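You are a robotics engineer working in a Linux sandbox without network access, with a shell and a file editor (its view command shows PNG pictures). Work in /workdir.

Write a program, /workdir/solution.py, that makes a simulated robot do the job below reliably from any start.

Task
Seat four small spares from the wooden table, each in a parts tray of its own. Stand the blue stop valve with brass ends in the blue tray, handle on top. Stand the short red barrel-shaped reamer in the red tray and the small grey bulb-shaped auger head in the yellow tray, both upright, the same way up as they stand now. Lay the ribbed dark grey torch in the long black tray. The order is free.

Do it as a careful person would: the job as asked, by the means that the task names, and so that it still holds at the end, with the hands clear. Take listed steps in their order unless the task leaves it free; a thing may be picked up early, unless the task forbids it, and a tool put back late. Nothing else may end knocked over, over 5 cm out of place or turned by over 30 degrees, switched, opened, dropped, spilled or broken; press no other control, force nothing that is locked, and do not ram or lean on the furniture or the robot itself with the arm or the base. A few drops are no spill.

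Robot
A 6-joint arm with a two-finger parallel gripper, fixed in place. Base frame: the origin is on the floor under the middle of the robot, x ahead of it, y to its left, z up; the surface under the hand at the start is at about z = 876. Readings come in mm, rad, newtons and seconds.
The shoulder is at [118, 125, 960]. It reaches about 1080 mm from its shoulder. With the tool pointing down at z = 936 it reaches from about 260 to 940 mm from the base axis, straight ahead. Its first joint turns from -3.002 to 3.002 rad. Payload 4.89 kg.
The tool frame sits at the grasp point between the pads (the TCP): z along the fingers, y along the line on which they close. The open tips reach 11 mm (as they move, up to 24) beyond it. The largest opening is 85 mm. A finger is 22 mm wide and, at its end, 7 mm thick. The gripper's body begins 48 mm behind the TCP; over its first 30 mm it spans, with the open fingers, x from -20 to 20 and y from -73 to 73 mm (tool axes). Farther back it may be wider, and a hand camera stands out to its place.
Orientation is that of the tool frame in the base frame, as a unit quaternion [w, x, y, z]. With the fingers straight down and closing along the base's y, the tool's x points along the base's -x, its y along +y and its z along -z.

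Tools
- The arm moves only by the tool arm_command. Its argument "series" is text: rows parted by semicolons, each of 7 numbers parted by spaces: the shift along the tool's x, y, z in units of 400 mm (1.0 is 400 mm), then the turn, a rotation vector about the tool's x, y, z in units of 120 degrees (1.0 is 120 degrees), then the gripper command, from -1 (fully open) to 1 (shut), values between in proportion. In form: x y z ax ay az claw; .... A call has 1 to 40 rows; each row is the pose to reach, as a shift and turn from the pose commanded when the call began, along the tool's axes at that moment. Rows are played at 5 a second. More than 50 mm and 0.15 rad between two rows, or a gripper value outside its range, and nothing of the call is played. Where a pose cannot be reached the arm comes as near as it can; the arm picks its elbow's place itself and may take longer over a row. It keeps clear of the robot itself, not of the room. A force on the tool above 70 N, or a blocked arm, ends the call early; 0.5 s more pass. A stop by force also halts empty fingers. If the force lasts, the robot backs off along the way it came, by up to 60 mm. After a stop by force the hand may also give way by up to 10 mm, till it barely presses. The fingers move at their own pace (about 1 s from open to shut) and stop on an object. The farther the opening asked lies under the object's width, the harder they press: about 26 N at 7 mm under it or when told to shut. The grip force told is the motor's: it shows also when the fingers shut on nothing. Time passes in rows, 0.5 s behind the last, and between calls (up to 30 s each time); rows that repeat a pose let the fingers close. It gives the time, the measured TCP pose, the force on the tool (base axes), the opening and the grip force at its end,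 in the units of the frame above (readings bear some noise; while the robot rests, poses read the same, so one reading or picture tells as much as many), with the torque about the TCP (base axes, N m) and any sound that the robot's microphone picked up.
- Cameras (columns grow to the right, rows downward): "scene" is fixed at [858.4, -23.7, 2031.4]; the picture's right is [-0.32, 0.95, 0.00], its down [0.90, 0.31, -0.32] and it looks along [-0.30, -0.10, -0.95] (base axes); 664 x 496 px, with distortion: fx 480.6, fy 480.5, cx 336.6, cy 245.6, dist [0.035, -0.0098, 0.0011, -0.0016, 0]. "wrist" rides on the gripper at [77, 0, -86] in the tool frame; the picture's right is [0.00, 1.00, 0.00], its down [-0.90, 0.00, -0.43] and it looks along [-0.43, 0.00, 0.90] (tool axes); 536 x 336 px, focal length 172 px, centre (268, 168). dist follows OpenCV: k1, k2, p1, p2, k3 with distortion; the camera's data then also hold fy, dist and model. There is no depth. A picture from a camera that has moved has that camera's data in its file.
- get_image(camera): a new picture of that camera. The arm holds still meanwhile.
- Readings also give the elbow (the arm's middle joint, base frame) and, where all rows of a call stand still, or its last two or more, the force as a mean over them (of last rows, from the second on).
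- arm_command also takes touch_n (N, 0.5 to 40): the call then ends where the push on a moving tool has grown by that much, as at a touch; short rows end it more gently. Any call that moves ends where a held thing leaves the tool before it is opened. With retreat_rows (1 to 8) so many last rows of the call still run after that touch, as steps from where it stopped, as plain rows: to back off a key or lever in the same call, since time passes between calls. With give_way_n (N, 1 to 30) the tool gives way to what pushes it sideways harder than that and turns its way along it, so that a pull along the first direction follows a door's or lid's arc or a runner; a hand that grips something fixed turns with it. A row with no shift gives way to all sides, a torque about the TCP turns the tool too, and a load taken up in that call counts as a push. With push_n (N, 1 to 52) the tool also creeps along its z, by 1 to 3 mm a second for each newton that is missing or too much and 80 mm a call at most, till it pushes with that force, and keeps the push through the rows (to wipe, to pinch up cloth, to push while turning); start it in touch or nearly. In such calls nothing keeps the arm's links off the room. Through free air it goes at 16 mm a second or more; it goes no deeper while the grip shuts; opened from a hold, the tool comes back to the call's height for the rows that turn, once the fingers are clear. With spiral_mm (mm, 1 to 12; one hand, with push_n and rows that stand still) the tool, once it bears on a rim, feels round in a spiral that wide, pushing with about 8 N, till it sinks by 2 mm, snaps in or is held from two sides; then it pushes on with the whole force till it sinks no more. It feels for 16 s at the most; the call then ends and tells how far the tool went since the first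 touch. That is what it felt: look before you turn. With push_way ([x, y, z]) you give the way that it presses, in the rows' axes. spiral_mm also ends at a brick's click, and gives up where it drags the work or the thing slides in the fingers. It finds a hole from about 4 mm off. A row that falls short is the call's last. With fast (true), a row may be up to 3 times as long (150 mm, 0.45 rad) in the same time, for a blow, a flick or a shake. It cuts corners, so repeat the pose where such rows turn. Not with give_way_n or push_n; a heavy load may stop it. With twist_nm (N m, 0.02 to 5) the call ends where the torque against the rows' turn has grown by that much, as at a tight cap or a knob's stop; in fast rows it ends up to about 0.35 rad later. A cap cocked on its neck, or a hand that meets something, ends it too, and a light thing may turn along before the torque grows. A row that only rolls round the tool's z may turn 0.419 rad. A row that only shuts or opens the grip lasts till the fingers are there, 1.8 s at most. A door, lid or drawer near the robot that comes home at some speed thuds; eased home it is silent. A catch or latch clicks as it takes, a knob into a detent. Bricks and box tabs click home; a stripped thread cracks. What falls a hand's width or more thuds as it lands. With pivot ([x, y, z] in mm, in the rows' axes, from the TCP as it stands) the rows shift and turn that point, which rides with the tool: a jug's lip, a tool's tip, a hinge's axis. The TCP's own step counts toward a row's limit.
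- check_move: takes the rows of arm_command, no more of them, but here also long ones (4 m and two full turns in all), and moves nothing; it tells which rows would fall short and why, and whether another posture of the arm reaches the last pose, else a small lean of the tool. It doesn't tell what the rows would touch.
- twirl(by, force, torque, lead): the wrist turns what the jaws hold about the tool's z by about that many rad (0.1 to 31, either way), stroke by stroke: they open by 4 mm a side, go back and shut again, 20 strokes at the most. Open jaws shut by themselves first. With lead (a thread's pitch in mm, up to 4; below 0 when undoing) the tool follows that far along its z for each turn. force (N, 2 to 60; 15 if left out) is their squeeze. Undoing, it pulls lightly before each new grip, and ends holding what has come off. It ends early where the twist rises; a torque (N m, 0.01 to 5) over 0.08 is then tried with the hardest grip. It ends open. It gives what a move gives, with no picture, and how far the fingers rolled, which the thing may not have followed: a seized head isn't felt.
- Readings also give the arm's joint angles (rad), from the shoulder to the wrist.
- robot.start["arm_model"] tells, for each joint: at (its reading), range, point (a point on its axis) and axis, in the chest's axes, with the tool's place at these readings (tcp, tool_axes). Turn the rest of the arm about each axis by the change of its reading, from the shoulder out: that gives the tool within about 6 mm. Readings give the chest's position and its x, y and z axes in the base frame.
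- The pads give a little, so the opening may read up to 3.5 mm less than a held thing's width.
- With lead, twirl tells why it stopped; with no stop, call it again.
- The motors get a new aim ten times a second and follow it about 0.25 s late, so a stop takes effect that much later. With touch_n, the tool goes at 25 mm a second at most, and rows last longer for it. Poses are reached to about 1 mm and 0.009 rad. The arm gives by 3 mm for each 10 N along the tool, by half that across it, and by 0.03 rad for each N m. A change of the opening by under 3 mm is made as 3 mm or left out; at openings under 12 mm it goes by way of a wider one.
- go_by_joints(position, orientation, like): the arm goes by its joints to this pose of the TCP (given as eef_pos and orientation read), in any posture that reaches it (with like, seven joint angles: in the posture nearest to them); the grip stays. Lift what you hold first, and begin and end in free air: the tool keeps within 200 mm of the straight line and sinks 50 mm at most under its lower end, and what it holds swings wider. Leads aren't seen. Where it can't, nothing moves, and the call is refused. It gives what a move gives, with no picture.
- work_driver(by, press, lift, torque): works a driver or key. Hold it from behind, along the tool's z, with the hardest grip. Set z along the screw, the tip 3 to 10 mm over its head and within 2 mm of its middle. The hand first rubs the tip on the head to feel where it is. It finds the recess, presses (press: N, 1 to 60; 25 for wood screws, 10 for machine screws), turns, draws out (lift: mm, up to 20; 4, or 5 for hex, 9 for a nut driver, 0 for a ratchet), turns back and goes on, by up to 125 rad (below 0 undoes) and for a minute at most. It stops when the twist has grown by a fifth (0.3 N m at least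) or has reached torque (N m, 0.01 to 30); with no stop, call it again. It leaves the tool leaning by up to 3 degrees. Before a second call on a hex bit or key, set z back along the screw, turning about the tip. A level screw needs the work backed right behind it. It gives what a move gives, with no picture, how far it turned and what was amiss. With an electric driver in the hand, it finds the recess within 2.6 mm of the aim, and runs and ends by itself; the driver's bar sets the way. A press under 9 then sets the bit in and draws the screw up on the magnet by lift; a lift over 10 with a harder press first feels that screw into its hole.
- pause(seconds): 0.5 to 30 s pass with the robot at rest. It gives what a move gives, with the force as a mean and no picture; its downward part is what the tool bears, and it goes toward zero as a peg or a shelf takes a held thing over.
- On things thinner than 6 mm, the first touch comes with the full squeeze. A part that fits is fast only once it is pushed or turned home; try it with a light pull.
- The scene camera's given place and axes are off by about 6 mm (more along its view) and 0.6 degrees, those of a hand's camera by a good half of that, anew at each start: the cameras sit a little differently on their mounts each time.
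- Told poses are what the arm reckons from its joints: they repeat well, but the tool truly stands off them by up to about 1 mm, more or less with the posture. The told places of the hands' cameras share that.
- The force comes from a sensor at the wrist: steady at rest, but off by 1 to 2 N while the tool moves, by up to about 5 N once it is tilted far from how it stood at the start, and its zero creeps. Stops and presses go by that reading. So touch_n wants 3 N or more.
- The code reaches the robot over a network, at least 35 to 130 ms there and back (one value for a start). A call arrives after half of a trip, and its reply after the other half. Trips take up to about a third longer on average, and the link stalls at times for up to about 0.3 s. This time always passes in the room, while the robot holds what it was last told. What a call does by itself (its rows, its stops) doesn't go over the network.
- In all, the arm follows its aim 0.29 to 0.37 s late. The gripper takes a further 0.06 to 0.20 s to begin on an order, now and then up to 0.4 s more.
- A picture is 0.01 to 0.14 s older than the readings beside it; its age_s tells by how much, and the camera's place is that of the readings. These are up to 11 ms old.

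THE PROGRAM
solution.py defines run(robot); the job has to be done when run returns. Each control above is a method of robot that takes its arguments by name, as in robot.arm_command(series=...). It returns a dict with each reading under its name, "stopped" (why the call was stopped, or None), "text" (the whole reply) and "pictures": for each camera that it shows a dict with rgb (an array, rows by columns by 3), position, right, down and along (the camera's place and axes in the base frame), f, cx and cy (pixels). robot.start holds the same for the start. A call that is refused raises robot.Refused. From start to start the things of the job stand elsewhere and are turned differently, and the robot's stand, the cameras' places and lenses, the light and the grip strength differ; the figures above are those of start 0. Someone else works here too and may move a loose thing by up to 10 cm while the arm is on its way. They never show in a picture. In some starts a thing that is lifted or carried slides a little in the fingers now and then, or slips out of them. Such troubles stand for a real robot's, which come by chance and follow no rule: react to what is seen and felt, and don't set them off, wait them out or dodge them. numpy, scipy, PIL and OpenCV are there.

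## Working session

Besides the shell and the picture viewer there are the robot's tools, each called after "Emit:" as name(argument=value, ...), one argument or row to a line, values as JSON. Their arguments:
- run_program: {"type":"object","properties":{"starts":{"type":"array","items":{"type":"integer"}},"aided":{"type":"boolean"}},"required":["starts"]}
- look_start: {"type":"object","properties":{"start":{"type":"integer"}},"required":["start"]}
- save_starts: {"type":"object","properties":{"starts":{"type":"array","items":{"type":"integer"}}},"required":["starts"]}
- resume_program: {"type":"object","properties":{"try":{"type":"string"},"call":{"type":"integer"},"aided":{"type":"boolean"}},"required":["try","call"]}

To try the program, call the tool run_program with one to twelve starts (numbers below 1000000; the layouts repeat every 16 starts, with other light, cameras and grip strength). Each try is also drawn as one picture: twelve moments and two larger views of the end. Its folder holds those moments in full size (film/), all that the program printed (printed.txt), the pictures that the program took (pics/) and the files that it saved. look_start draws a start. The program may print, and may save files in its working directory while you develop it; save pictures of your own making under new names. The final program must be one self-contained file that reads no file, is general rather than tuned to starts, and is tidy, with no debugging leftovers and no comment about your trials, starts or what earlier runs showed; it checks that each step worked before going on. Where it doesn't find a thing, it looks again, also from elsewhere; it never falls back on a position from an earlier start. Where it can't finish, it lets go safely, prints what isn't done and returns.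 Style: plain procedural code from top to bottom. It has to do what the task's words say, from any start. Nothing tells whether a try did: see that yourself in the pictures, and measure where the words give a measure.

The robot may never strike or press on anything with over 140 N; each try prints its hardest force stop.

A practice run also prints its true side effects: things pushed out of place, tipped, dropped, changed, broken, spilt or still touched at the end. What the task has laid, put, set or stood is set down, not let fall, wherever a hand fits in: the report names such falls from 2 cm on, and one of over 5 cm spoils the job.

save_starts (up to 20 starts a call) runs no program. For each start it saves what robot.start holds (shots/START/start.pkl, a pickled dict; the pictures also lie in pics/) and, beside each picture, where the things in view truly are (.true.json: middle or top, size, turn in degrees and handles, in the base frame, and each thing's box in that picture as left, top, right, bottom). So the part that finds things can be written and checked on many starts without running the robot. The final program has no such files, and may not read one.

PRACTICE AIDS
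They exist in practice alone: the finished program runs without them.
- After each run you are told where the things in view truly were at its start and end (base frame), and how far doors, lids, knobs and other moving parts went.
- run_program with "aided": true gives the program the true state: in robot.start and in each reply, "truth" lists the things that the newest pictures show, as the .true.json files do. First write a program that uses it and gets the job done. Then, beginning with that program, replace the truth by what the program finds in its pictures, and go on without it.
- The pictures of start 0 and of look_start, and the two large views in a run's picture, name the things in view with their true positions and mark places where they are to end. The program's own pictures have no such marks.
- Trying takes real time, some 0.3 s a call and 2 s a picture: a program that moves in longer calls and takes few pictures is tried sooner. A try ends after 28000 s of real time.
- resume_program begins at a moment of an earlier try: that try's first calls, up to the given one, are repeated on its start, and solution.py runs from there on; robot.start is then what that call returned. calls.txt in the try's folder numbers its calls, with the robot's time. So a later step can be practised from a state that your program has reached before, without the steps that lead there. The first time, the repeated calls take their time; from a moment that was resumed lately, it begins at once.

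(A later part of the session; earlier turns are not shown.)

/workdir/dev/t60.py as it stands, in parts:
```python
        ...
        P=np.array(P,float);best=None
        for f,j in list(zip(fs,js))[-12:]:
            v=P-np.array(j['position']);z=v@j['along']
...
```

View /workdir/dev/o.png

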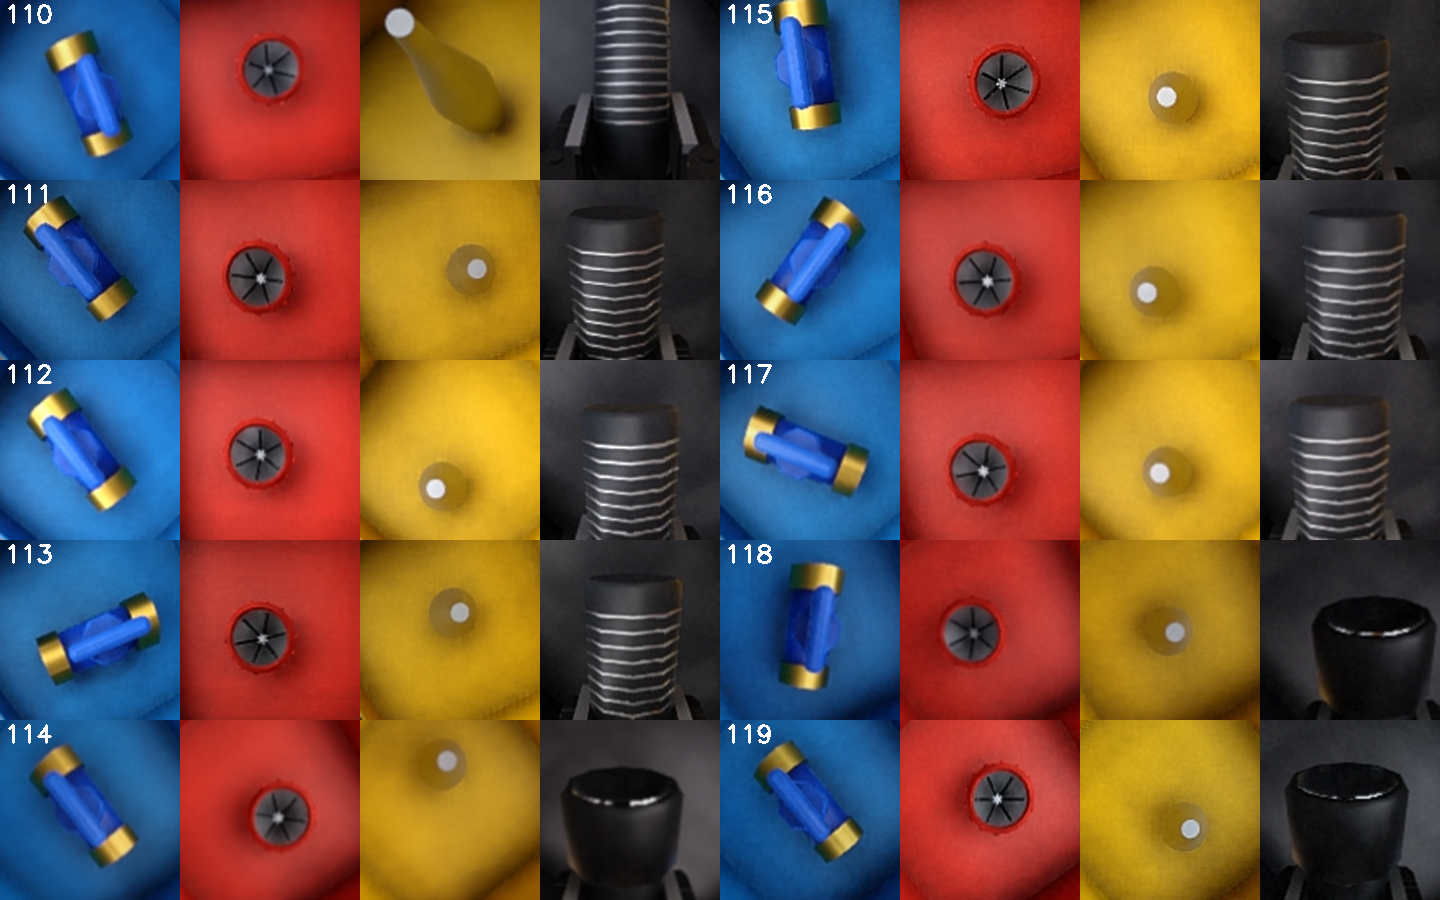

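Emit:
run_program(
  starts=[120,121,122,123,124,125,136,137,138,139],
)

```text
start 120: the program ran to its end; ended at 337 s after 123 calls; force stops 0; side effects: none; picture: runs/023_start120/film.png
truly, at the start (base frame, mm): blue stop valve middle [915.0, -100.0, 908.0], turned -90.0 degrees; 25 mm weld cap bin top [420.0, -130.0, 880.0], turned -90.0 degrees; hand reamer middle [876.0, 77.0, 901.0], turned -125.0 degrees; 25 mm weld bend bin top [420.0, 110.0, 880.0], turned -90.0 degrees; auger head middle [624.0, -45.0, 910.0], turned -52.0 degrees; 15 mm brass cap bin top [670.0, -370.0, 880.0], turned -90.0 degrees; inspection torch middle [713.0, -588.0, 895.0], turned -130.0 degrees; black accessory tray top [430.0, -450.0, 912.0], turned -90.0 degrees; black accessory tray middle [430.0, -450.0, 918.0], turned -90.0 degrees; twenty-five mm weld cap bin middle [420.0, -130.0, 926.0], turned -90.0 degrees; fifteen mm brass cap bin middle [670.0, -370.0, 926.0], turned -90.0 degrees
truly, at the end (base frame, mm): blue stop valve middle [420.0, -129.0, 912.0], turned -98.0 degrees; hand reamer middle [410.0, 97.0, 905.0], turned -110.0 degrees; 25 mm weld bend bin top [420.0, 110.0, 880.0], turned -90.0 degrees; auger head middle [660.0, -380.0, 914.0], turned -25.0 degrees; 15 mm brass cap bin top [670.0, -370.0, 880.0], turned -90.0 degrees; inspection torch middle [436.0, -453.0, 931.0], turned -131.0 degrees; black accessory tray top [430.0, -450.0, 912.0], turned -90.0 degrees; black accessory tray middle [430.0, -450.0, 918.0], turned -90.0 degrees; coiled test lead middle [623.0, -674.0, 878.0]; fifteen mm brass cap bin middle [670.0, -370.0, 926.0], turned -90.0 degrees; drain gun trigger middle [813.0, -635.0, 976.0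], slid to -0.0 (shut 0.0, open 5.0); stop valve knob middle [420.0, -129.0, 958.0], turned to 0.1 degrees (shut 0.0, open 90.0); twenty-five mm weld cap bin middle [420.0, -130.0, 926.0], turned -90.0 degrees; battery tester middle [645.0, -840.0, 906.0], turned -98.0 degrees
truly, parts that move: pipe wrench hook jaw slides from -18 (shut) to 20 (open) mm: 0 at the start, 0 to 0 on the way, 0 at the end; stop valve knob turns from 0 (shut) to 90 (open) degrees: 0 at the start, 0 to 0.1 on the way, 0.1 at the end; black listening case right latch turns from 0 (shut) to 170 (open) degrees: 170 at the start, 170 to 170 on the way, 170 at the end; aluminium pipe wrench hook jaw slides from -24 (shut) to 28 (open) mm: 0 at the start, 0 to 0 on the way, 0 at the end; hand tube bender arm turns from 0 (shut) to 170 (open) degrees: 0 at the start, 0 to 0 on the way, 0 at the end; drain gun drum turns from 0 (shut) to 360 (open) degrees: -0 at the start, -0 to -0 on the way, -0 at the end; drain gun trigger slides from 0 (shut) to 5 (open) mm: -0 at the start, -0 to -0 on the way, -0 at the end; battery tester test key slides from 0 (shut) to 5 (open) mm: -0 at the start, -0 to -0 on the way, -0 at the end
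All four parts are seated.

start 121: the program ran to its end; ended at 369 s after 139 calls; force stops 0; side effects: none; picture: runs/023_start121/film.png
truly, at the start (base frame, mm): blue stop valve middle [876.0, -66.0, 908.0], turned 79.0 degrees; 25 mm weld cap bin top [420.0, -130.0, 880.0], turned -90.0 degrees; hand reamer middle [911.0, 177.0, 901.0], turned 1.0 degrees; 25 mm weld bend bin top [420.0, 110.0, 880.0], turned -90.0 degrees; auger head middle [688.0, -27.0, 910.0], turned -160.0 degrees; 15 mm brass cap bin top [670.0, -370.0, 880.0], turned -90.0 degrees; inspection torch middle [713.0, -588.0, 895.0], turned -130.0 degrees; black accessory tray top [430.0, -450.0, 912.0], turned -90.0 degrees; twenty-five mm weld cap bin middle [420.0, -130.0, 926.0], turned -90.0 degrees; twenty-five mm weld bend bin middle [420.0, 110.0, 926.0], turned -90.0 degrees; strap wrench middle [795.0, -121.0, 890.0], turned -94.0 degrees; fifteen mm brass cap bin middle [670.0, -370.0, 926.0], turned -90.0 degrees; stop valve knob middle [876.0, -66.0, 954.0], turned to 0.0 degrees (shut 0.0, open 90.0); leaflet middle [645.0, 155.0, 876.0], its own corners [[569.0, 32.0, 876.0], [729.0, 38.0, 876.0], [721.0, 278.0, 876.0], [561.0, 272.0, 876.0]], 100% lying open; pipe wrench hook jaw middle [809.0, 39.0, 887.0], slid to 0.0 (shut -18.0, open 20.0); pipe wrench middle [787.0, 149.0, 887.0], turned -82.0 degrees
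truly, at the end (base frame, mm): blue stop valve middle [412.0, -121.0, 912.0], turned 82.0 degrees; 25 mm weld cap bin top [420.0, -130.0, 880.0], turned -90.0 degrees; hand reamer middle [409.0, 116.0, 905.0], turned 16.0 degrees; 25 mm weld bend bin top [420.0, 110.0, 880.0], turned -90.0 degrees; auger head middle [668.0, -349.0, 914.0], turned 177.0 degrees; inspection torch middle [430.0, -449.0, 931.0], turned -126.0 degrees; black accessory tray top [430.0, -450.0, 912.0], turned -90.0 degrees; black accessory tray middle [430.0, -450.0, 918.0], turned -90.0 degrees; fifteen mm brass cap bin middle [670.0, -370.0, 926.0], turned -90.0 degrees; stop valve knob middle [412.0, -121.0, 958.0], turned to 0.3 degrees (shut 0.0, open 90.0); twenty-five mm weld cap bin middle [420.0, -130.0, 926.0], turned -90.0 degrees; coiled test lead middle [623.0, -674.0, 878.0]; drain gun trigger middle [813.0, -635.0, 976.0], slid to -0.0 (shut 0.0, open 5.0)
truly, parts that move: stop valve knob turns from 0 (shut) to 90 (open) degrees: 0 at the start, 0 to 0.4 on the way, 0.3 at the end; pipe wrench hook jaw slides from -18 (shut) to 20 (open) mm: 0 at the start, 0 to 0 on the way, 0 at the end; drain gun trigger slides from 0 (shut) to 5 (open) mm: -0 at the start, -0 to -0 on the way, -0 at the end; drain gun drum turns from 0 (shut) to 360 (open) degrees: -0 at the start, -0 to -0 on the way, -0 at the end; battery tester test key slides from 0 (shut) to 5 (open) mm: -0 at the start, -0 to -0 on the way, -0 at the end; steel tool box right latch turns from 0 (shut) to 170 (open) degrees: 170 at the start, 170 to 170 on the way, 170 at the end; hand tube bender arm turns from 0 (shut) to 170 (open) degrees: 0 at the start, 0 to 0 on the way, 0 at the end; black listening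 case right latch turns from 0 (shut) to 170 (open) degrees: 170 at the start, 170 to 170 on the way, 170 at the end
torch: it slipped out of the fingers
All four parts are seated.

start 122: the program ran to its end; ended at 336 s after 123 calls; force stops 0; side effects: none; picture: runs/023_start122/film.png
truly, at the start (base frame, mm): blue stop valve middle [886.0, -93.0, 908.0], turned 109.0 degrees; 25 mm weld cap bin top [420.0, -130.0, 880.0], turned -90.0 degrees; hand reamer middle [863.0, 54.0, 901.0], turned 88.0 degrees; 25 mm weld bend bin top [420.0, 110.0, 880.0], turned -90.0 degrees; auger head middle [701.0, -97.0, 910.0], turned -25.0 degrees; 15 mm brass cap bin top [670.0, -370.0, 880.0], turned -90.0 degrees; inspection torch middle [713.0, -588.0, 895.0], turned -130.0 degrees; black accessory tray top [430.0, -450.0, 912.0], turned -90.0 degrees; twenty-five mm weld bend bin middle [420.0, 110.0, 926.0], turned -90.0 degrees; battery pack middle [492.0, 464.0, 970.0], turned -114.0 degrees; leaflet middle [645.0, 155.0, 876.0], its own corners [[569.0, 32.0, 876.0], [729.0, 38.0, 876.0], [721.0, 278.0, 876.0], [561.0, 272.0, 876.0]], 100% lying open; cordless deburrer middle [515.0, 516.0, 919.0], turned -114.0 degrees; cordless deburrer trigger middle [525.0, 540.0, 956.0], slid to -0.0 (shut 0.0, open 5.0)
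truly, at the end (base frame, mm): blue stop valve middle [421.0, -132.0, 912.0], turned 110.0 degrees; hand reamer middle [431.0, 108.0, 905.0], turned 115.0 degrees; 25 mm weld bend bin top [420.0, 110.0, 880.0], turned -90.0 degrees; auger head middle [668.0, -350.0, 914.0], turned -21.0 degrees; 15 mm brass cap bin top [670.0, -370.0, 880.0], turned -90.0 degrees; inspection torch middle [431.0, -450.0, 931.0], turned -126.0 degrees; black accessory tray top [430.0, -450.0, 912.0], turned -90.0 degrees; black accessory tray middle [430.0, -450.0, 918.0], turned -90.0 degrees; fifteen mm brass cap bin middle [670.0, -370.0, 926.0], turned -90.0 degrees; stop valve knob middle [421.0, -132.0, 958.0], turned to 0.3 degrees (shut 0.0, open 90.0); twenty-five mm weld cap bin middle [420.0, -130.0, 926.0], turned -90.0 degrees; coiled test lead middle [623.0, -674.0, 878.0]; drain gun trigger middle [813.0, -635.0, 976.0], slid to -0.0 (shut 0.0, open 5.0); battery tester test key middle [627.0, -785.0, 943.0], slid to -0.0 (shut 0.0, open 5.0)
truly, parts that move: cordless deburrer trigger slides from 0 (shut) to 5 (open) mm: -0 at the start, -0 to -0 on the way, -0 at the end; pipe wrench hook jaw slides from -18 (shut) to 20 (open) mm: 0 at the start, 0 to 0 on the way, 0 at the end; stop valve knob turns from 0 (shut) to 90 (open) degrees: -0 at the start, -0 to 0.3 on the way, 0.3 at the end; drain gun trigger slides from 0 (shut) to 5 (open) mm: -0 at the start, -0 to -0 on the way, -0 at the end; drain gun drum turns from 0 (shut) to 360 (open) degrees: -0 at the start, -0 to -0 on the way, -0 at the end; battery tester test key slides from 0 (shut) to 5 (open) mm: -0 at the start, -0 to -0 on the way, -0 at the end; steel tool box right latch turns from 0 (shut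) to 170 (open) degrees: 170 at the start, 170 to 170 on the way, 170 at the end; hand tube bender arm turns from 0 (shut) to 170 (open) degrees: 0 at the start, 0 to 0 on the way, 0 at the end
All four parts are seated.

start 123: the program ran to its end; ended at 350 s after 123 calls; force stops 0; side effects: none; picture: runs/023_start123/film.png
truly, at the start (base frame, mm): blue stop valve middle [914.0, -18.0, 908.0], turned -89.0 degrees; 25 mm weld cap bin top [420.0, -130.0, 880.0], turned -90.0 degrees; hand reamer middle [866.0, 247.0, 901.0], turned -1.0 degrees; 25 mm weld bend bin top [420.0, 110.0, 880.0], turned -90.0 degrees; auger head middle [698.0, -31.0, 910.0], turned 46.0 degrees; 15 mm brass cap bin top [670.0, -370.0, 880.0], turned -90.0 degrees; inspection torch middle [713.0, -588.0, 895.0], turned -130.0 degrees; black accessory tray top [430.0, -450.0, 912.0], turned -90.0 degrees; twenty-five mm weld bend bin middle [420.0, 110.0, 926.0], turned -90.0 degrees; battery pack middle [492.0, 464.0, 970.0], turned -114.0 degrees; leaflet middle [645.0, 155.0, 876.0], its own corners [[569.0, 32.0, 876.0], [729.0, 38.0, 876.0], [721.0, 278.0, 876.0], [561.0, 272.0, 876.0]], 100% lying open
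truly, at the end (base frame, mm): hand reamer middle [413.0, 129.0, 905.0], turned 34.0 degrees; 25 mm weld bend bin top [420.0, 110.0, 880.0], turned -90.0 degrees; auger head middle [681.0, -360.0, 914.0], turned -30.0 degrees; 15 mm brass cap bin top [670.0, -370.0, 880.0], turned -90.0 degrees; inspection torch middle [433.0, -451.0, 931.0], turned -126.0 degrees; black accessory tray top [430.0, -450.0, 912.0], turned -90.0 degrees; black accessory tray middle [430.0, -450.0, 918.0], turned -90.0 degrees; fifteen mm brass cap bin middle [670.0, -370.0, 926.0], turned -90.0 degrees; twenty-five mm weld cap bin middle [420.0, -130.0, 926.0], turned -90.0 degrees; coiled test lead middle [623.0, -674.0, 878.0]; drain gun trigger middle [813.0, -635.0, 976.0], slid to -0.0 (shut 0.0, open 5.0)
truly, parts that move: pipe wrench hook jaw slides from -18 (shut) to 20 (open) mm: 0 at the start, 0 to 0 on the way, 0 at the end; drain gun trigger slides from 0 (shut) to 5 (open) mm: -0 at the start, -0 to -0 on the way, -0 at the end; drain gun drum turns from 0 (shut) to 360 (open) degrees: -0 at the start, -0 to -0 on the way, -0 at the end; steel tool box left latch turns from 0 (shut) to 170 (open) degrees: 170 at the start, 170 to 170 on the way, 170 at the end; stop valve knob turns from 0 (shut) to 90 (open) degrees: -0 at the start, -0 to -0 on the way, 0 at the end; hand tube bender arm turns from 0 (shut) to 170 (open) degrees: 0 at the start, 0 to 0 on the way, 0 at the end; black listening case right latch turns from 0 (shut) to 170 (open) degrees: 170 at the start, 170 to 170 on the way, 170 at the end; aluminium pipe wrench hook jaw slides from -24 (shut) to 28 (open) mm: 0 at the start, 0 to 0 on the way, 0 at the end
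All four parts are seated.

start 124: the program ran to its end; ended at 334 s after 123 calls; force stops 0; side effects: none; picture: runs/023_start124/film.png
truly, at the start (base frame, mm): blue stop valve middle [888.0, -67.0, 908.0], turned 53.0 degrees; 25 mm weld cap bin top [420.0, -130.0, 880.0], turned -90.0 degrees; hand reamer middle [873.0, 57.0, 901.0], turned 171.0 degrees; 25 mm weld bend bin top [420.0, 110.0, 880.0], turned -90.0 degrees; auger head middle [635.0, -33.0, 910.0], turned 157.0 degrees; 15 mm brass cap bin top [670.0, -370.0, 880.0], turned -90.0 degrees; inspection torch middle [713.0, -588.0, 895.0], turned -130.0 degrees; black accessory tray top [430.0, -450.0, 912.0], turned -90.0 degrees; twenty-five mm weld bend bin middle [420.0, 110.0, 926.0], turned -90.0 degrees; leaflet middle [645.0, 155.0, 876.0], its own corners [[569.0, 32.0, 876.0], [729.0, 38.0, 876.0], [721.0, 278.0, 876.0], [561.0, 272.0, 876.0]], 100% lying open; twenty-five mm weld cap bin middle [420.0, -130.0, 926.0], turned -90.0 degrees; pipe wrench middle [787.0, 149.0, 887.0], turned -82.0 degrees; pipe wrench hook jaw middle [809.0, 39.0, 887.0], slid to 0.0 (shut -18.0, open 20.0); battery pack middle [492.0, 464.0, 970.0], turned -114.0 degrees
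truly, at the end (base frame, mm): blue stop valve middle [419.0, -131.0, 912.0], turned 51.0 degrees; 25 mm weld cap bin top [420.0, -130.0, 880.0], turned -90.0 degrees; hand reamer middle [430.0, 105.0, 905.0], turned -163.0 degrees; auger head middle [676.0, -360.0, 914.0], turned 122.0 degrees; 15 mm brass cap bin top [670.0, -370.0, 880.0], turned -90.0 degrees; inspection torch middle [431.0, -448.0, 931.0], turned -126.0 degrees; black accessory tray top [430.0, -450.0, 912.0], turned -90.0 degrees; black accessory tray middle [430.0, -450.0, 918.0], turned -90.0 degrees; fifteen mm brass cap bin middle [670.0, -370.0, 926.0], turned -90.0 degrees; stop valve knob middle [419.0, -131.0, 958.0], turned to 0.0 degrees (shut 0.0, open 90.0); twenty-five mm weld cap bin middle [420.0, -130.0, 926.0], turned -90.0 degrees; coiled test lead middle [623.0, -674.0, 878.0]; drain gun trigger middle [813.0, -635.0, 976.0], slid to -0.0 (shut 0.0, open 5.0)
truly, parts that move: pipe wrench hook jaw slides from -18 (shut) to 20 (open) mm: 0 at the start, 0 to 0 on the way, 0 at the end; stop valve knob turns from 0 (shut) to 90 (open) degrees: 0 at the start, 0 to 0 on the way, 0 at the end; drain gun trigger slides from 0 (shut) to 5 (open) mm: -0 at the start, -0 to -0 on the way, -0 at the end; drain gun drum turns from 0 (shut) to 360 (open) degrees: -0 at the start, -0 to -0 on the way, -0 at the end; battery tester test key slides from 0 (shut) to 5 (open) mm: -0 at the start, -0 to -0 on the way, -0 at the end; hand tube bender arm turns from 0 (shut) to 170 (open) degrees: 0 at the start, 0 to 0 on the way, 0 at the end; black listening case right latch turns from 0 (shut) to 170 (open) degrees: 170 at the start, 170 to 170 on the way, 170 at the end; aluminium pipe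 wrench hook jaw slides from -24 (shut) to 28 (open) mm: 0 at the start, 0 to 0 on the way, 0 at the end
All four parts are seated.

start 125: the program ran to its end; ended at 357 s after 124 calls; force stops 0; side effects: none; picture: runs/023_start125/film.png
truly, at the start (base frame, mm): blue stop valve middle [880.0, 43.0, 908.0], turned -83.0 degrees; 25 mm weld cap bin top [420.0, -130.0, 880.0], turned -90.0 degrees; hand reamer middle [972.0, 227.0, 901.0], turned 108.0 degrees; 25 mm weld bend bin top [420.0, 110.0, 880.0], turned -90.0 degrees; auger head middle [559.0, -113.0, 910.0], turned -9.0 degrees; 15 mm brass cap bin top [670.0, -370.0, 880.0], turned -90.0 degrees; inspection torch middle [713.0, -588.0, 895.0], turned -130.0 degrees; black accessory tray top [430.0, -450.0, 912.0], turned -90.0 degrees; twenty-five mm weld bend bin middle [420.0, 110.0, 926.0], turned -90.0 degrees; battery pack middle [492.0, 464.0, 970.0], turned -114.0 degrees; leaflet middle [645.0, 155.0, 876.0], its own corners [[569.0, 32.0, 876.0], [729.0, 38.0, 876.0], [721.0, 278.0, 876.0], [561.0, 272.0, 876.0]], 100% lying open; cordless deburrer middle [515.0, 516.0, 919.0], turned -114.0 degrees; twenty-five mm weld cap bin middle [420.0, -130.0, 926.0], turned -90.0 degrees; cordless deburrer trigger middle [526.0, 540.0, 956.0], slid to -0.0 (shut 0.0, open 5.0)
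truly, at the end (base frame, mm): blue stop valve middle [420.0, -135.0, 912.0], turned -84.0 degrees; hand reamer middle [434.0, 125.0, 905.0], turned 126.0 degrees; 25 mm weld bend bin top [420.0, 110.0, 880.0], turned -90.0 degrees; auger head middle [671.0, -370.0, 914.0], turned -6.0 degrees; 15 mm brass cap bin top [670.0, -370.0, 880.0], turned -90.0 degrees; inspection torch middle [435.0, -447.0, 931.0], turned -131.0 degrees; black accessory tray top [430.0, -450.0, 912.0], turned -90.0 degrees; black accessory tray middle [430.0, -450.0, 918.0], turned -90.0 degrees; coiled test lead middle [623.0, -674.0, 878.0]; fifteen mm brass cap bin middle [670.0, -370.0, 926.0], turned -90.0 degrees; battery tester test key middle [627.0, -785.0, 943.0], slid to -0.0 (shut 0.0, open 5.0); stop valve knob middle [420.0, -135.0, 958.0], turned to 0.0 degrees (shut 0.0, open 90.0); drain gun trigger middle [813.0, -635.0, 976.0], slid to -0.0 (shut 0.0, open 5.0); twenty-five mm weld cap bin middle [420.0, -130.0, 926.0], turned -90.0 degrees
truly, parts that move: cordless deburrer trigger slides from 0 (shut) to 5 (open) mm: -0 at the start, -0 to -0 on the way, -0 at the end; pipe wrench hook jaw slides from -18 (shut) to 20 (open) mm: 0 at the start, 0 to 0 on the way, 0 at the end; stop valve knob turns from 0 (shut) to 90 (open) degrees: 0 at the start, 0 to 0.1 on the way, 0 at the end; drain gun trigger slides from 0 (shut) to 5 (open) mm: -0 at the start, -0 to -0 on the way, -0 at the end; drain gun drum turns from 0 (shut) to 360 (open) degrees: -0 at the start, -0 to -0 on the way, -0 at the end; battery tester test key slides from 0 (shut) to 5 (open) mm: -0 at the start, -0 to -0 on the way, -0 at the end; steel tool box right latch turns from 0 (shut) to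 170 (open) degrees: 170 at the start, 170 to 170 on the way, 170 at the end; hand tube bender arm turns from 0 (shut) to 170 (open) degrees: 0 at the start, 0 to 0 on the way, 0 at the end
All four parts are seated.

start 136: the program ran to its end; ended at 334 s after 123 calls; force stops 0; side effects: none; picture: runs/023_start136/film.png
truly, at the start (base frame, mm): blue stop valve middle [915.0, -100.0, 908.0], turned -90.0 degrees; 25 mm weld cap bin top [420.0, -130.0, 880.0], turned -90.0 degrees; hand reamer middle [876.0, 77.0, 901.0], turned -125.0 degrees; 25 mm weld bend bin top [420.0, 110.0, 880.0], turned -90.0 degrees; auger head middle [624.0, -45.0, 910.0], turned -52.0 degrees; 15 mm brass cap bin top [670.0, -370.0, 880.0], turned -90.0 degrees; inspection torch middle [713.0, -588.0, 895.0], turned -130.0 degrees; black accessory tray top [430.0, -450.0, 912.0], turned -90.0 degrees; twenty-five mm weld cap bin middle [420.0, -130.0, 926.0], turned -90.0 degrees; twenty-five mm weld bend bin middle [420.0, 110.0, 926.0], turned -90.0 degrees
truly, at the end (base frame, mm): blue stop valve middle [420.0, -128.0, 912.0], turned -84.0 degrees; hand reamer middle [415.0, 117.0, 905.0], turned -150.0 degrees; 25 mm weld bend bin top [420.0, 110.0, 880.0], turned -90.0 degrees; auger head middle [682.0, -369.0, 914.0], turned -136.0 degrees; 15 mm brass cap bin top [670.0, -370.0, 880.0], turned -90.0 degrees; inspection torch middle [430.0, -445.0, 931.0], turned -127.0 degrees; black accessory tray top [430.0, -450.0, 912.0], turned -90.0 degrees; black accessory tray middle [430.0, -450.0, 918.0], turned -90.0 degrees; fifteen mm brass cap bin middle [670.0, -370.0, 926.0], turned -90.0 degrees; stop valve knob middle [420.0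, -128.0, 958.0], turned to 0.1 degrees (shut 0.0, open 90.0); twenty-five mm weld cap bin middle [420.0, -130.0, 926.0], turned -90.0 degrees; coiled test lead middle [623.0, -674.0, 878.0]; drain gun trigger middle [813.0, -635.0, 976.0], slid to -0.0 (shut 0.0, open 5.0)
truly, parts that move: pipe wrench hook jaw slides from -18 (shut) to 20 (open) mm: 0 at the start, 0 to 0 on the way, 0 at the end; drain gun trigger slides from 0 (shut) to 5 (open) mm: -0 at the start, -0 to -0 on the way, -0 at the end; drain gun drum turns from 0 (shut) to 360 (open) degrees: -0 at the start, -0 to -0 on the way, -0 at the end; battery tester test key slides from 0 (shut) to 5 (open) mm: -0 at the start, -0 to -0 on the way, -0 at the end; steel tool box right latch turns from 0 (shut) to 170 (open) degrees: 170 at the start, 170 to 170 on the way, 170 at the end; stop valve knob turns from 0 (shut) to 90 (open) degrees: 0 at the start, 0 to 0.1 on the way, 0.1 at the end; hand tube bender arm turns from 0 (shut) to 170 (open) degrees: 0 at the start, 0 to 0 on the way, 0 at the end; black listening case right latch turns from 0 (shut) to 170 (open) degrees: 170 at the start, 170 to 170 on the way, 170 at the end
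All four parts are seated.

start 137: the program ran to its end; ended at 342 s after 123 calls; force stops 0; side effects: none; picture: runs/023_start137/film.png
truly, at the start (base frame, mm): blue stop valve middle [876.0, -66.0, 908.0], turned 79.0 degrees; 25 mm weld cap bin top [420.0, -130.0, 880.0], turned -90.0 degrees; hand reamer middle [911.0, 177.0, 901.0], turned 1.0 degrees; 25 mm weld bend bin top [420.0, 110.0, 880.0], turned -90.0 degrees; auger head middle [688.0, -27.0, 910.0], turned -160.0 degrees; 15 mm brass cap bin top [670.0, -370.0, 880.0], turned -90.0 degrees; inspection torch middle [713.0, -588.0, 895.0], turned -130.0 degrees; black accessory tray top [430.0, -450.0, 912.0], turned -90.0 degrees; black accessory tray middle [430.0, -450.0, 918.0], turned -90.0 degrees; twenty-five mm weld cap bin middle [420.0, -130.0, 926.0], turned -90.0 degrees; fifteen mm brass cap bin middle [670.0, -370.0, 926.0], turned -90.0 degrees
truly, at the end (base frame, mm): blue stop valve middle [417.0, -130.0, 912.0], turned 81.0 degrees; 25 mm weld cap bin top [420.0, -130.0, 880.0], turned -90.0 degrees; hand reamer middle [409.0, 115.0, 905.0], turned 21.0 degrees; 25 mm weld bend bin top [420.0, 110.0, 880.0], turned -90.0 degrees; auger head middle [658.0, -378.0, 914.0], turned -126.0 degrees; 15 mm brass cap bin top [670.0, -370.0, 880.0], turned -90.0 degrees; inspection torch middle [425.0, -452.0, 931.0], turned -127.0 degrees; black accessory tray top [430.0, -450.0, 912.0], turned -90.0 degrees; black accessory tray middle [430.0, -450.0, 918.0], turned -90.0 degrees; coiled test lead middle [623.0, -674.0, 878.0]; fifteen mm brass cap bin middle [670.0, -370.0, 926.0], turned -90.0 degrees; battery tester test key middle [627.0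, -785.0, 943.0], slid to -0.0 (shut 0.0, open 5.0); stop valve knob middle [417.0, -130.0, 958.0], turned to 0.0 degrees (shut 0.0, open 90.0); drain gun trigger middle [813.0, -635.0, 976.0], slid to -0.0 (shut 0.0, open 5.0); twenty-five mm weld cap bin middle [420.0, -130.0, 926.0], turned -90.0 degrees
truly, parts that move: stop valve knob turns from 0 (shut) to 90 (open) degrees: 0 at the start, 0 to 0 on the way, 0 at the end; pipe wrench hook jaw slides from -18 (shut) to 20 (open) mm: 0 at the start, 0 to 0 on the way, 0 at the end; black listening case right latch turns from 0 (shut) to 170 (open) degrees: 170 at the start, 170 to 170 on the way, 170 at the end; aluminium pipe wrench hook jaw slides from -24 (shut) to 28 (open) mm: 0 at the start, 0 to 0 on the way, 0 at the end; hand tube bender arm turns from 0 (shut) to 170 (open) degrees: 0 at the start, 0 to 0 on the way, 0 at the end; drain gun drum turns from 0 (shut) to 360 (open) degrees: -0 at the start, -0 to -0 on the way, -0 at the end; drain gun trigger slides from 0 (shut) to 5 (open) mm: -0 at the start, -0 to -0 on the way, -0 at the end; battery tester test key slides from 0 (shut) to 5 (open) mm: -0 at the start, -0 to -0 on the way, -0 at the end
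All four parts are seated.

start 138: the program ran to its end; ended at 332 s after 124 calls; force stops 0; side effects: none; picture: runs/023_start138/film.png
truly, at the start (base frame, mm): blue stop valve middle [886.0, -93.0, 908.0], turned 109.0 degrees; 25 mm weld cap bin top [420.0, -130.0, 880.0], turned -90.0 degrees; hand reamer middle [863.0, 54.0, 901.0], turned 88.0 degrees; 25 mm weld bend bin top [420.0, 110.0, 880.0], turned -90.0 degrees; auger head middle [701.0, -97.0, 910.0], turned -25.0 degrees; 15 mm brass cap bin top [670.0, -370.0, 880.0], turned -90.0 degrees; inspection torch middle [713.0, -588.0, 895.0], turned -130.0 degrees; black accessory tray top [430.0, -450.0, 912.0], turned -90.0 degrees; twenty-five mm weld cap bin middle [420.0, -130.0, 926.0], turned -90.0 degrees; black accessory tray middle [430.0, -450.0, 918.0], turned -90.0 degrees; fifteen mm brass cap bin middle [670.0, -370.0, 926.0], turned -90.0 degrees
truly, at the end (base frame, mm): blue stop valve middle [426.0, -129.0, 912.0], turned 112.0 degrees; 25 mm weld cap bin top [420.0, -130.0, 880.0], turned -90.0 degrees; hand reamer middle [417.0, 106.0, 905.0], turned 101.0 degrees; auger head middle [659.0, -383.0, 914.0], turned -7.0 degrees; 15 mm brass cap bin top [670.0, -370.0, 880.0], turned -90.0 degrees; inspection torch middle [440.0, -451.0, 931.0], turned -126.0 degrees; black accessory tray top [430.0, -450.0, 912.0], turned -90.0 degrees; black accessory tray middle [430.0, -450.0, 918.0], turned -90.0 degrees; coiled test lead middle [623.0, -674.0, 878.0]; fifteen mm brass cap bin middle [670.0, -370.0, 926.0], turned -90.0 degrees; drain gun trigger middle [813.0, -635.0, 976.0], slid to -0.0 (shut 0.0, open 5.0); stop valve knob middle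 [426.0, -129.0, 958.0], turned to 0.6 degrees (shut 0.0, open 90.0); battery tester middle [645.0, -840.0, 906.0], turned -98.0 degrees
truly, parts that move: stop valve knob turns from 0 (shut) to 90 (open) degrees: -0 at the start, -0 to 0.7 on the way, 0.6 at the end; pipe wrench hook jaw slides from -18 (shut) to 20 (open) mm: 0 at the start, 0 to 0 on the way, 0 at the end; black listening case right latch turns from 0 (shut) to 170 (open) degrees: 170 at the start, 170 to 170 on the way, 170 at the end; aluminium pipe wrench hook jaw slides from -24 (shut) to 28 (open) mm: 0 at the start, 0 to 0 on the way, 0 at the end; hand tube bender arm turns from 0 (shut) to 170 (open) degrees: 0 at the start, 0 to 0 on the way, 0 at the end; drain gun drum turns from 0 (shut) to 360 (open) degrees: -0 at the start, -0 to -0 on the way, -0 at the end; drain gun trigger slides from 0 (shut) to 5 (open) mm: -0 at the start, -0 to -0 on the way, -0 at the end; battery tester test key slides from 0 (shut) to 5 (open) mm: -0 at the start, -0 to -0 on the way, -0 at the end
All four parts are seated.

start 139: the program ran to its end; ended at 345 s after 123 calls; force stops 0; side effects: none; picture: runs/023_start139/film.png
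truly, at the start (base frame, mm): blue stop valve middle [914.0, -18.0, 908.0], turned -89.0 degrees; 25 mm weld cap bin top [420.0, -130.0, 880.0], turned -90.0 degrees; hand reamer middle [866.0, 247.0, 901.0], turned -1.0 degrees; 25 mm weld bend bin top [420.0, 110.0, 880.0], turned -90.0 degrees; auger head middle [698.0, -31.0, 910.0], turned 46.0 degrees; 15 mm brass cap bin top [670.0, -370.0, 880.0], turned -90.0 degrees; inspection torch middle [713.0, -588.0, 895.0], turned -130.0 degrees; black accessory tray top [430.0, -450.0, 912.0], turned -90.0 degrees; black accessory tray middle [430.0, -450.0, 918.0], turned -90.0 degrees; twenty-five mm weld cap bin middle [420.0, -130.0, 926.0], turned -90.0 degrees
truly, at the end (base frame, mm): blue stop valve middle [424.0, -124.0, 912.0], turned -83.0 degrees; hand reamer middle [443.0, 113.0, 905.0], turned -8.0 degrees; 25 mm weld bend bin top [420.0, 110.0, 880.0], turned -90.0 degrees; auger head middle [660.0, -382.0, 914.0], turned 70.0 degrees; inspection torch middle [432.0, -446.0, 931.0], turned -126.0 degrees; black accessory tray top [430.0, -450.0, 912.0], turned -90.0 degrees; black accessory tray middle [430.0, -450.0, 918.0], turned -90.0 degrees; fifteen mm brass cap bin middle [670.0, -370.0, 926.0], turned -90.0 degrees; stop valve knob middle [424.0, -124.0, 958.0], turned to 0.0 degrees (shut 0.0, open 90.0); twenty-five mm weld cap bin middle [420.0, -130.0, 926.0], turned -90.0 degrees; coiled test lead middle [623.0, -674.0, 878.0]; drain gun trigger middle [813.0, -635.0, 976.0], slid to -0.0 (shut 0.0, open 5.0)
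truly, parts that move: pipe wrench hook jaw slides from -18 (shut) to 20 (open) mm: 0 at the start, 0 to 0 on the way, 0 at the end; stop valve knob turns from 0 (shut) to 90 (open) degrees: -0 at the start, -0 to 0.1 on the way, 0 at the end; black listening case right latch turns from 0 (shut) to 170 (open) degrees: 170 at the start, 170 to 170 on the way, 170 at the end; aluminium pipe wrench hook jaw slides from -24 (shut) to 28 (open) mm: 0 at the start, 0 to 0 on the way, 0 at the end; hand tube bender arm turns from 0 (shut) to 170 (open) degrees: 0 at the start, 0 to 0 on the way, 0 at the end; drain gun drum turns from 0 (shut) to 360 (open) degrees: -0 at the start, -0 to -0 on the way, -0 at the end; drain gun trigger slides from 0 (shut) to 5 (open) mm: -0 at the start, -0 to -0 on the way, -0 at the end; battery tester test key slides from 0 (shut) to 5 (open) mm: -0 at the start, -0 to -0 on the way, -0 at the end
All four parts are seated.
```

```bash
cd /workdir && sed -i 's/list(zip(fs,js))\[-12:\]/list(zip(fs,js))[-8:]/' dev/t60.py && python3 dev/t60.py 023 120 121 122 123 124 125 136 137 138 139; md5sum solution.py runs/023_start123/solution.py; grep -nE "open\(|truth|pickle|imwrite|import " solution.py; grep -c "slipped" runs/022_start*/printed.txt runs/023_start*/printed.txt | grep -v ":0"
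```

```text
fad0ab3bc5d3e69ab4144ea98813ee1c  solution.py
fad0ab3bc5d3e69ab4144ea98813ee1c  runs/023_start123/solution.py
6:import itertools
7:from types import SimpleNamespace
9:import cv2
10:import numpy as np
11:from scipy.optimize import minimize
12:from scipy.spatial import cKDTree
13:from scipy.spatial.transform import Rotation
runs/022_start110/printed.txt:2
runs/022_start111/printed.txt:2
runs/022_start114/printed.txt:1
runs/022_start115/printed.txt:5
runs/023_start121/printed.txt:1
```

View /workdir/dev/o.png

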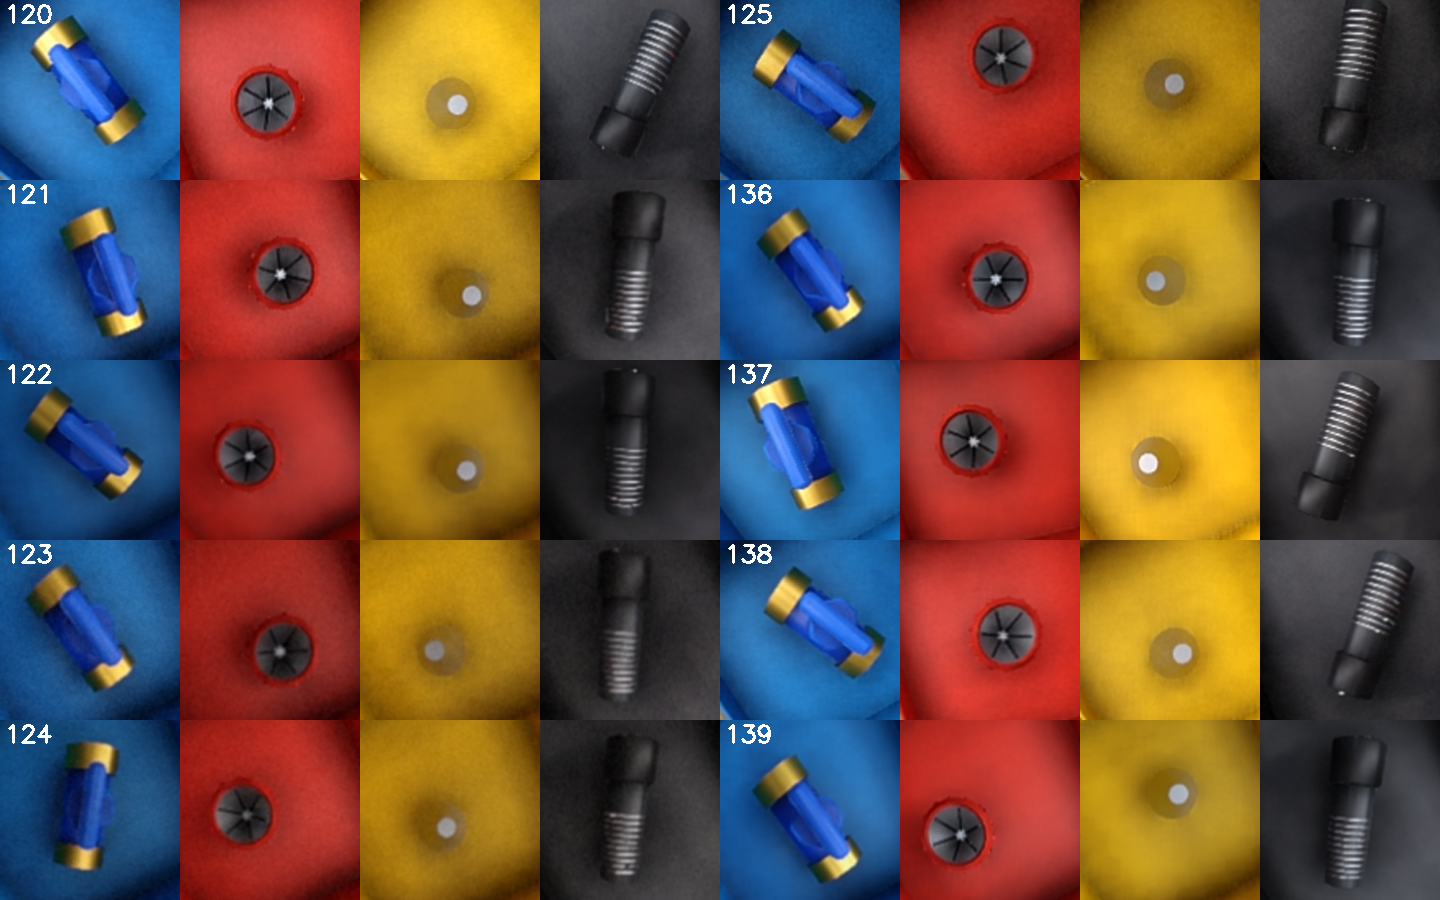

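View /workdir/runs/023_start123/film.png

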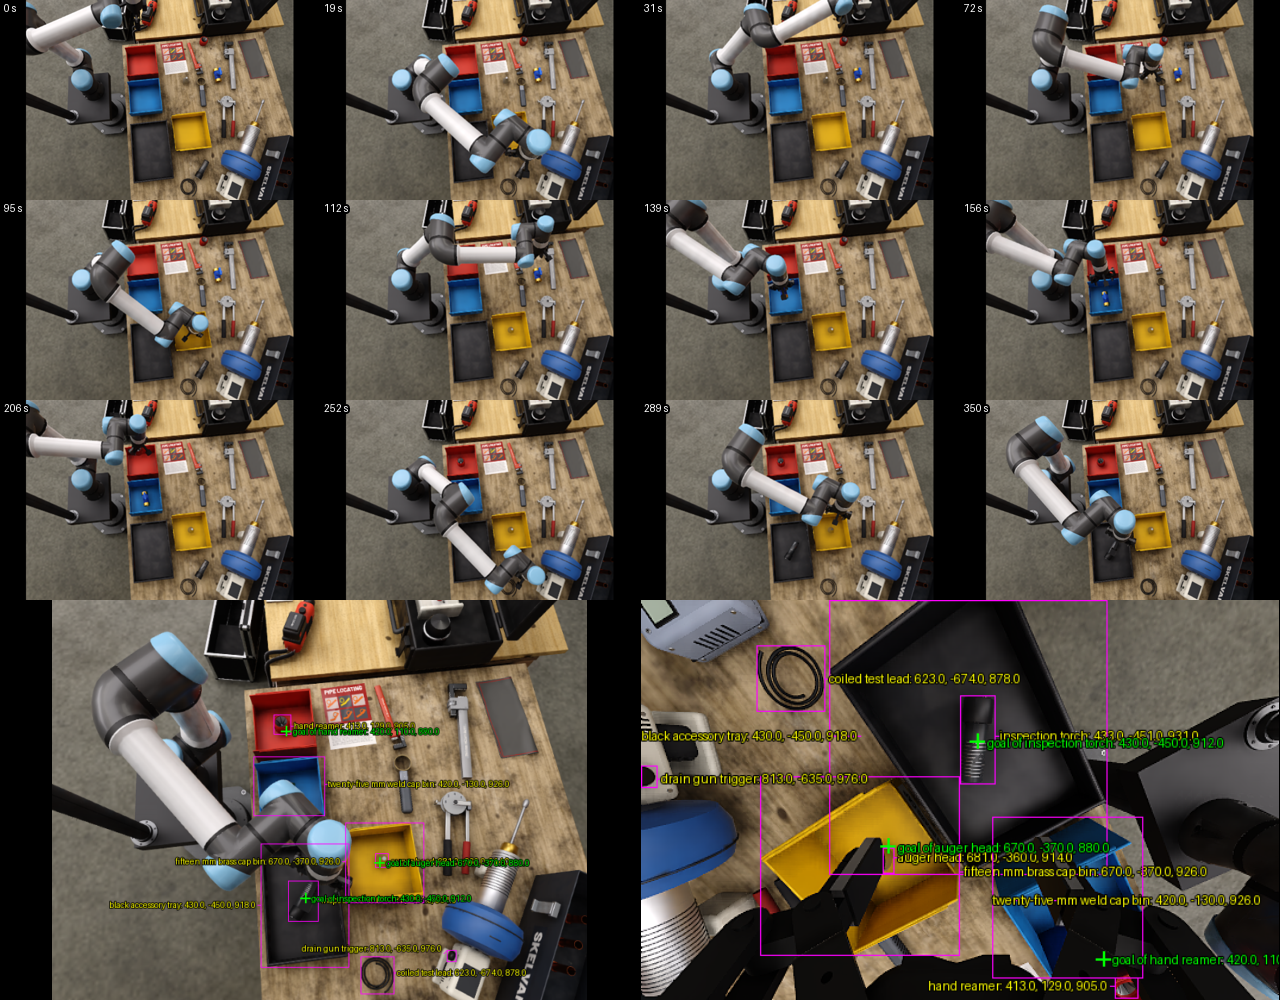

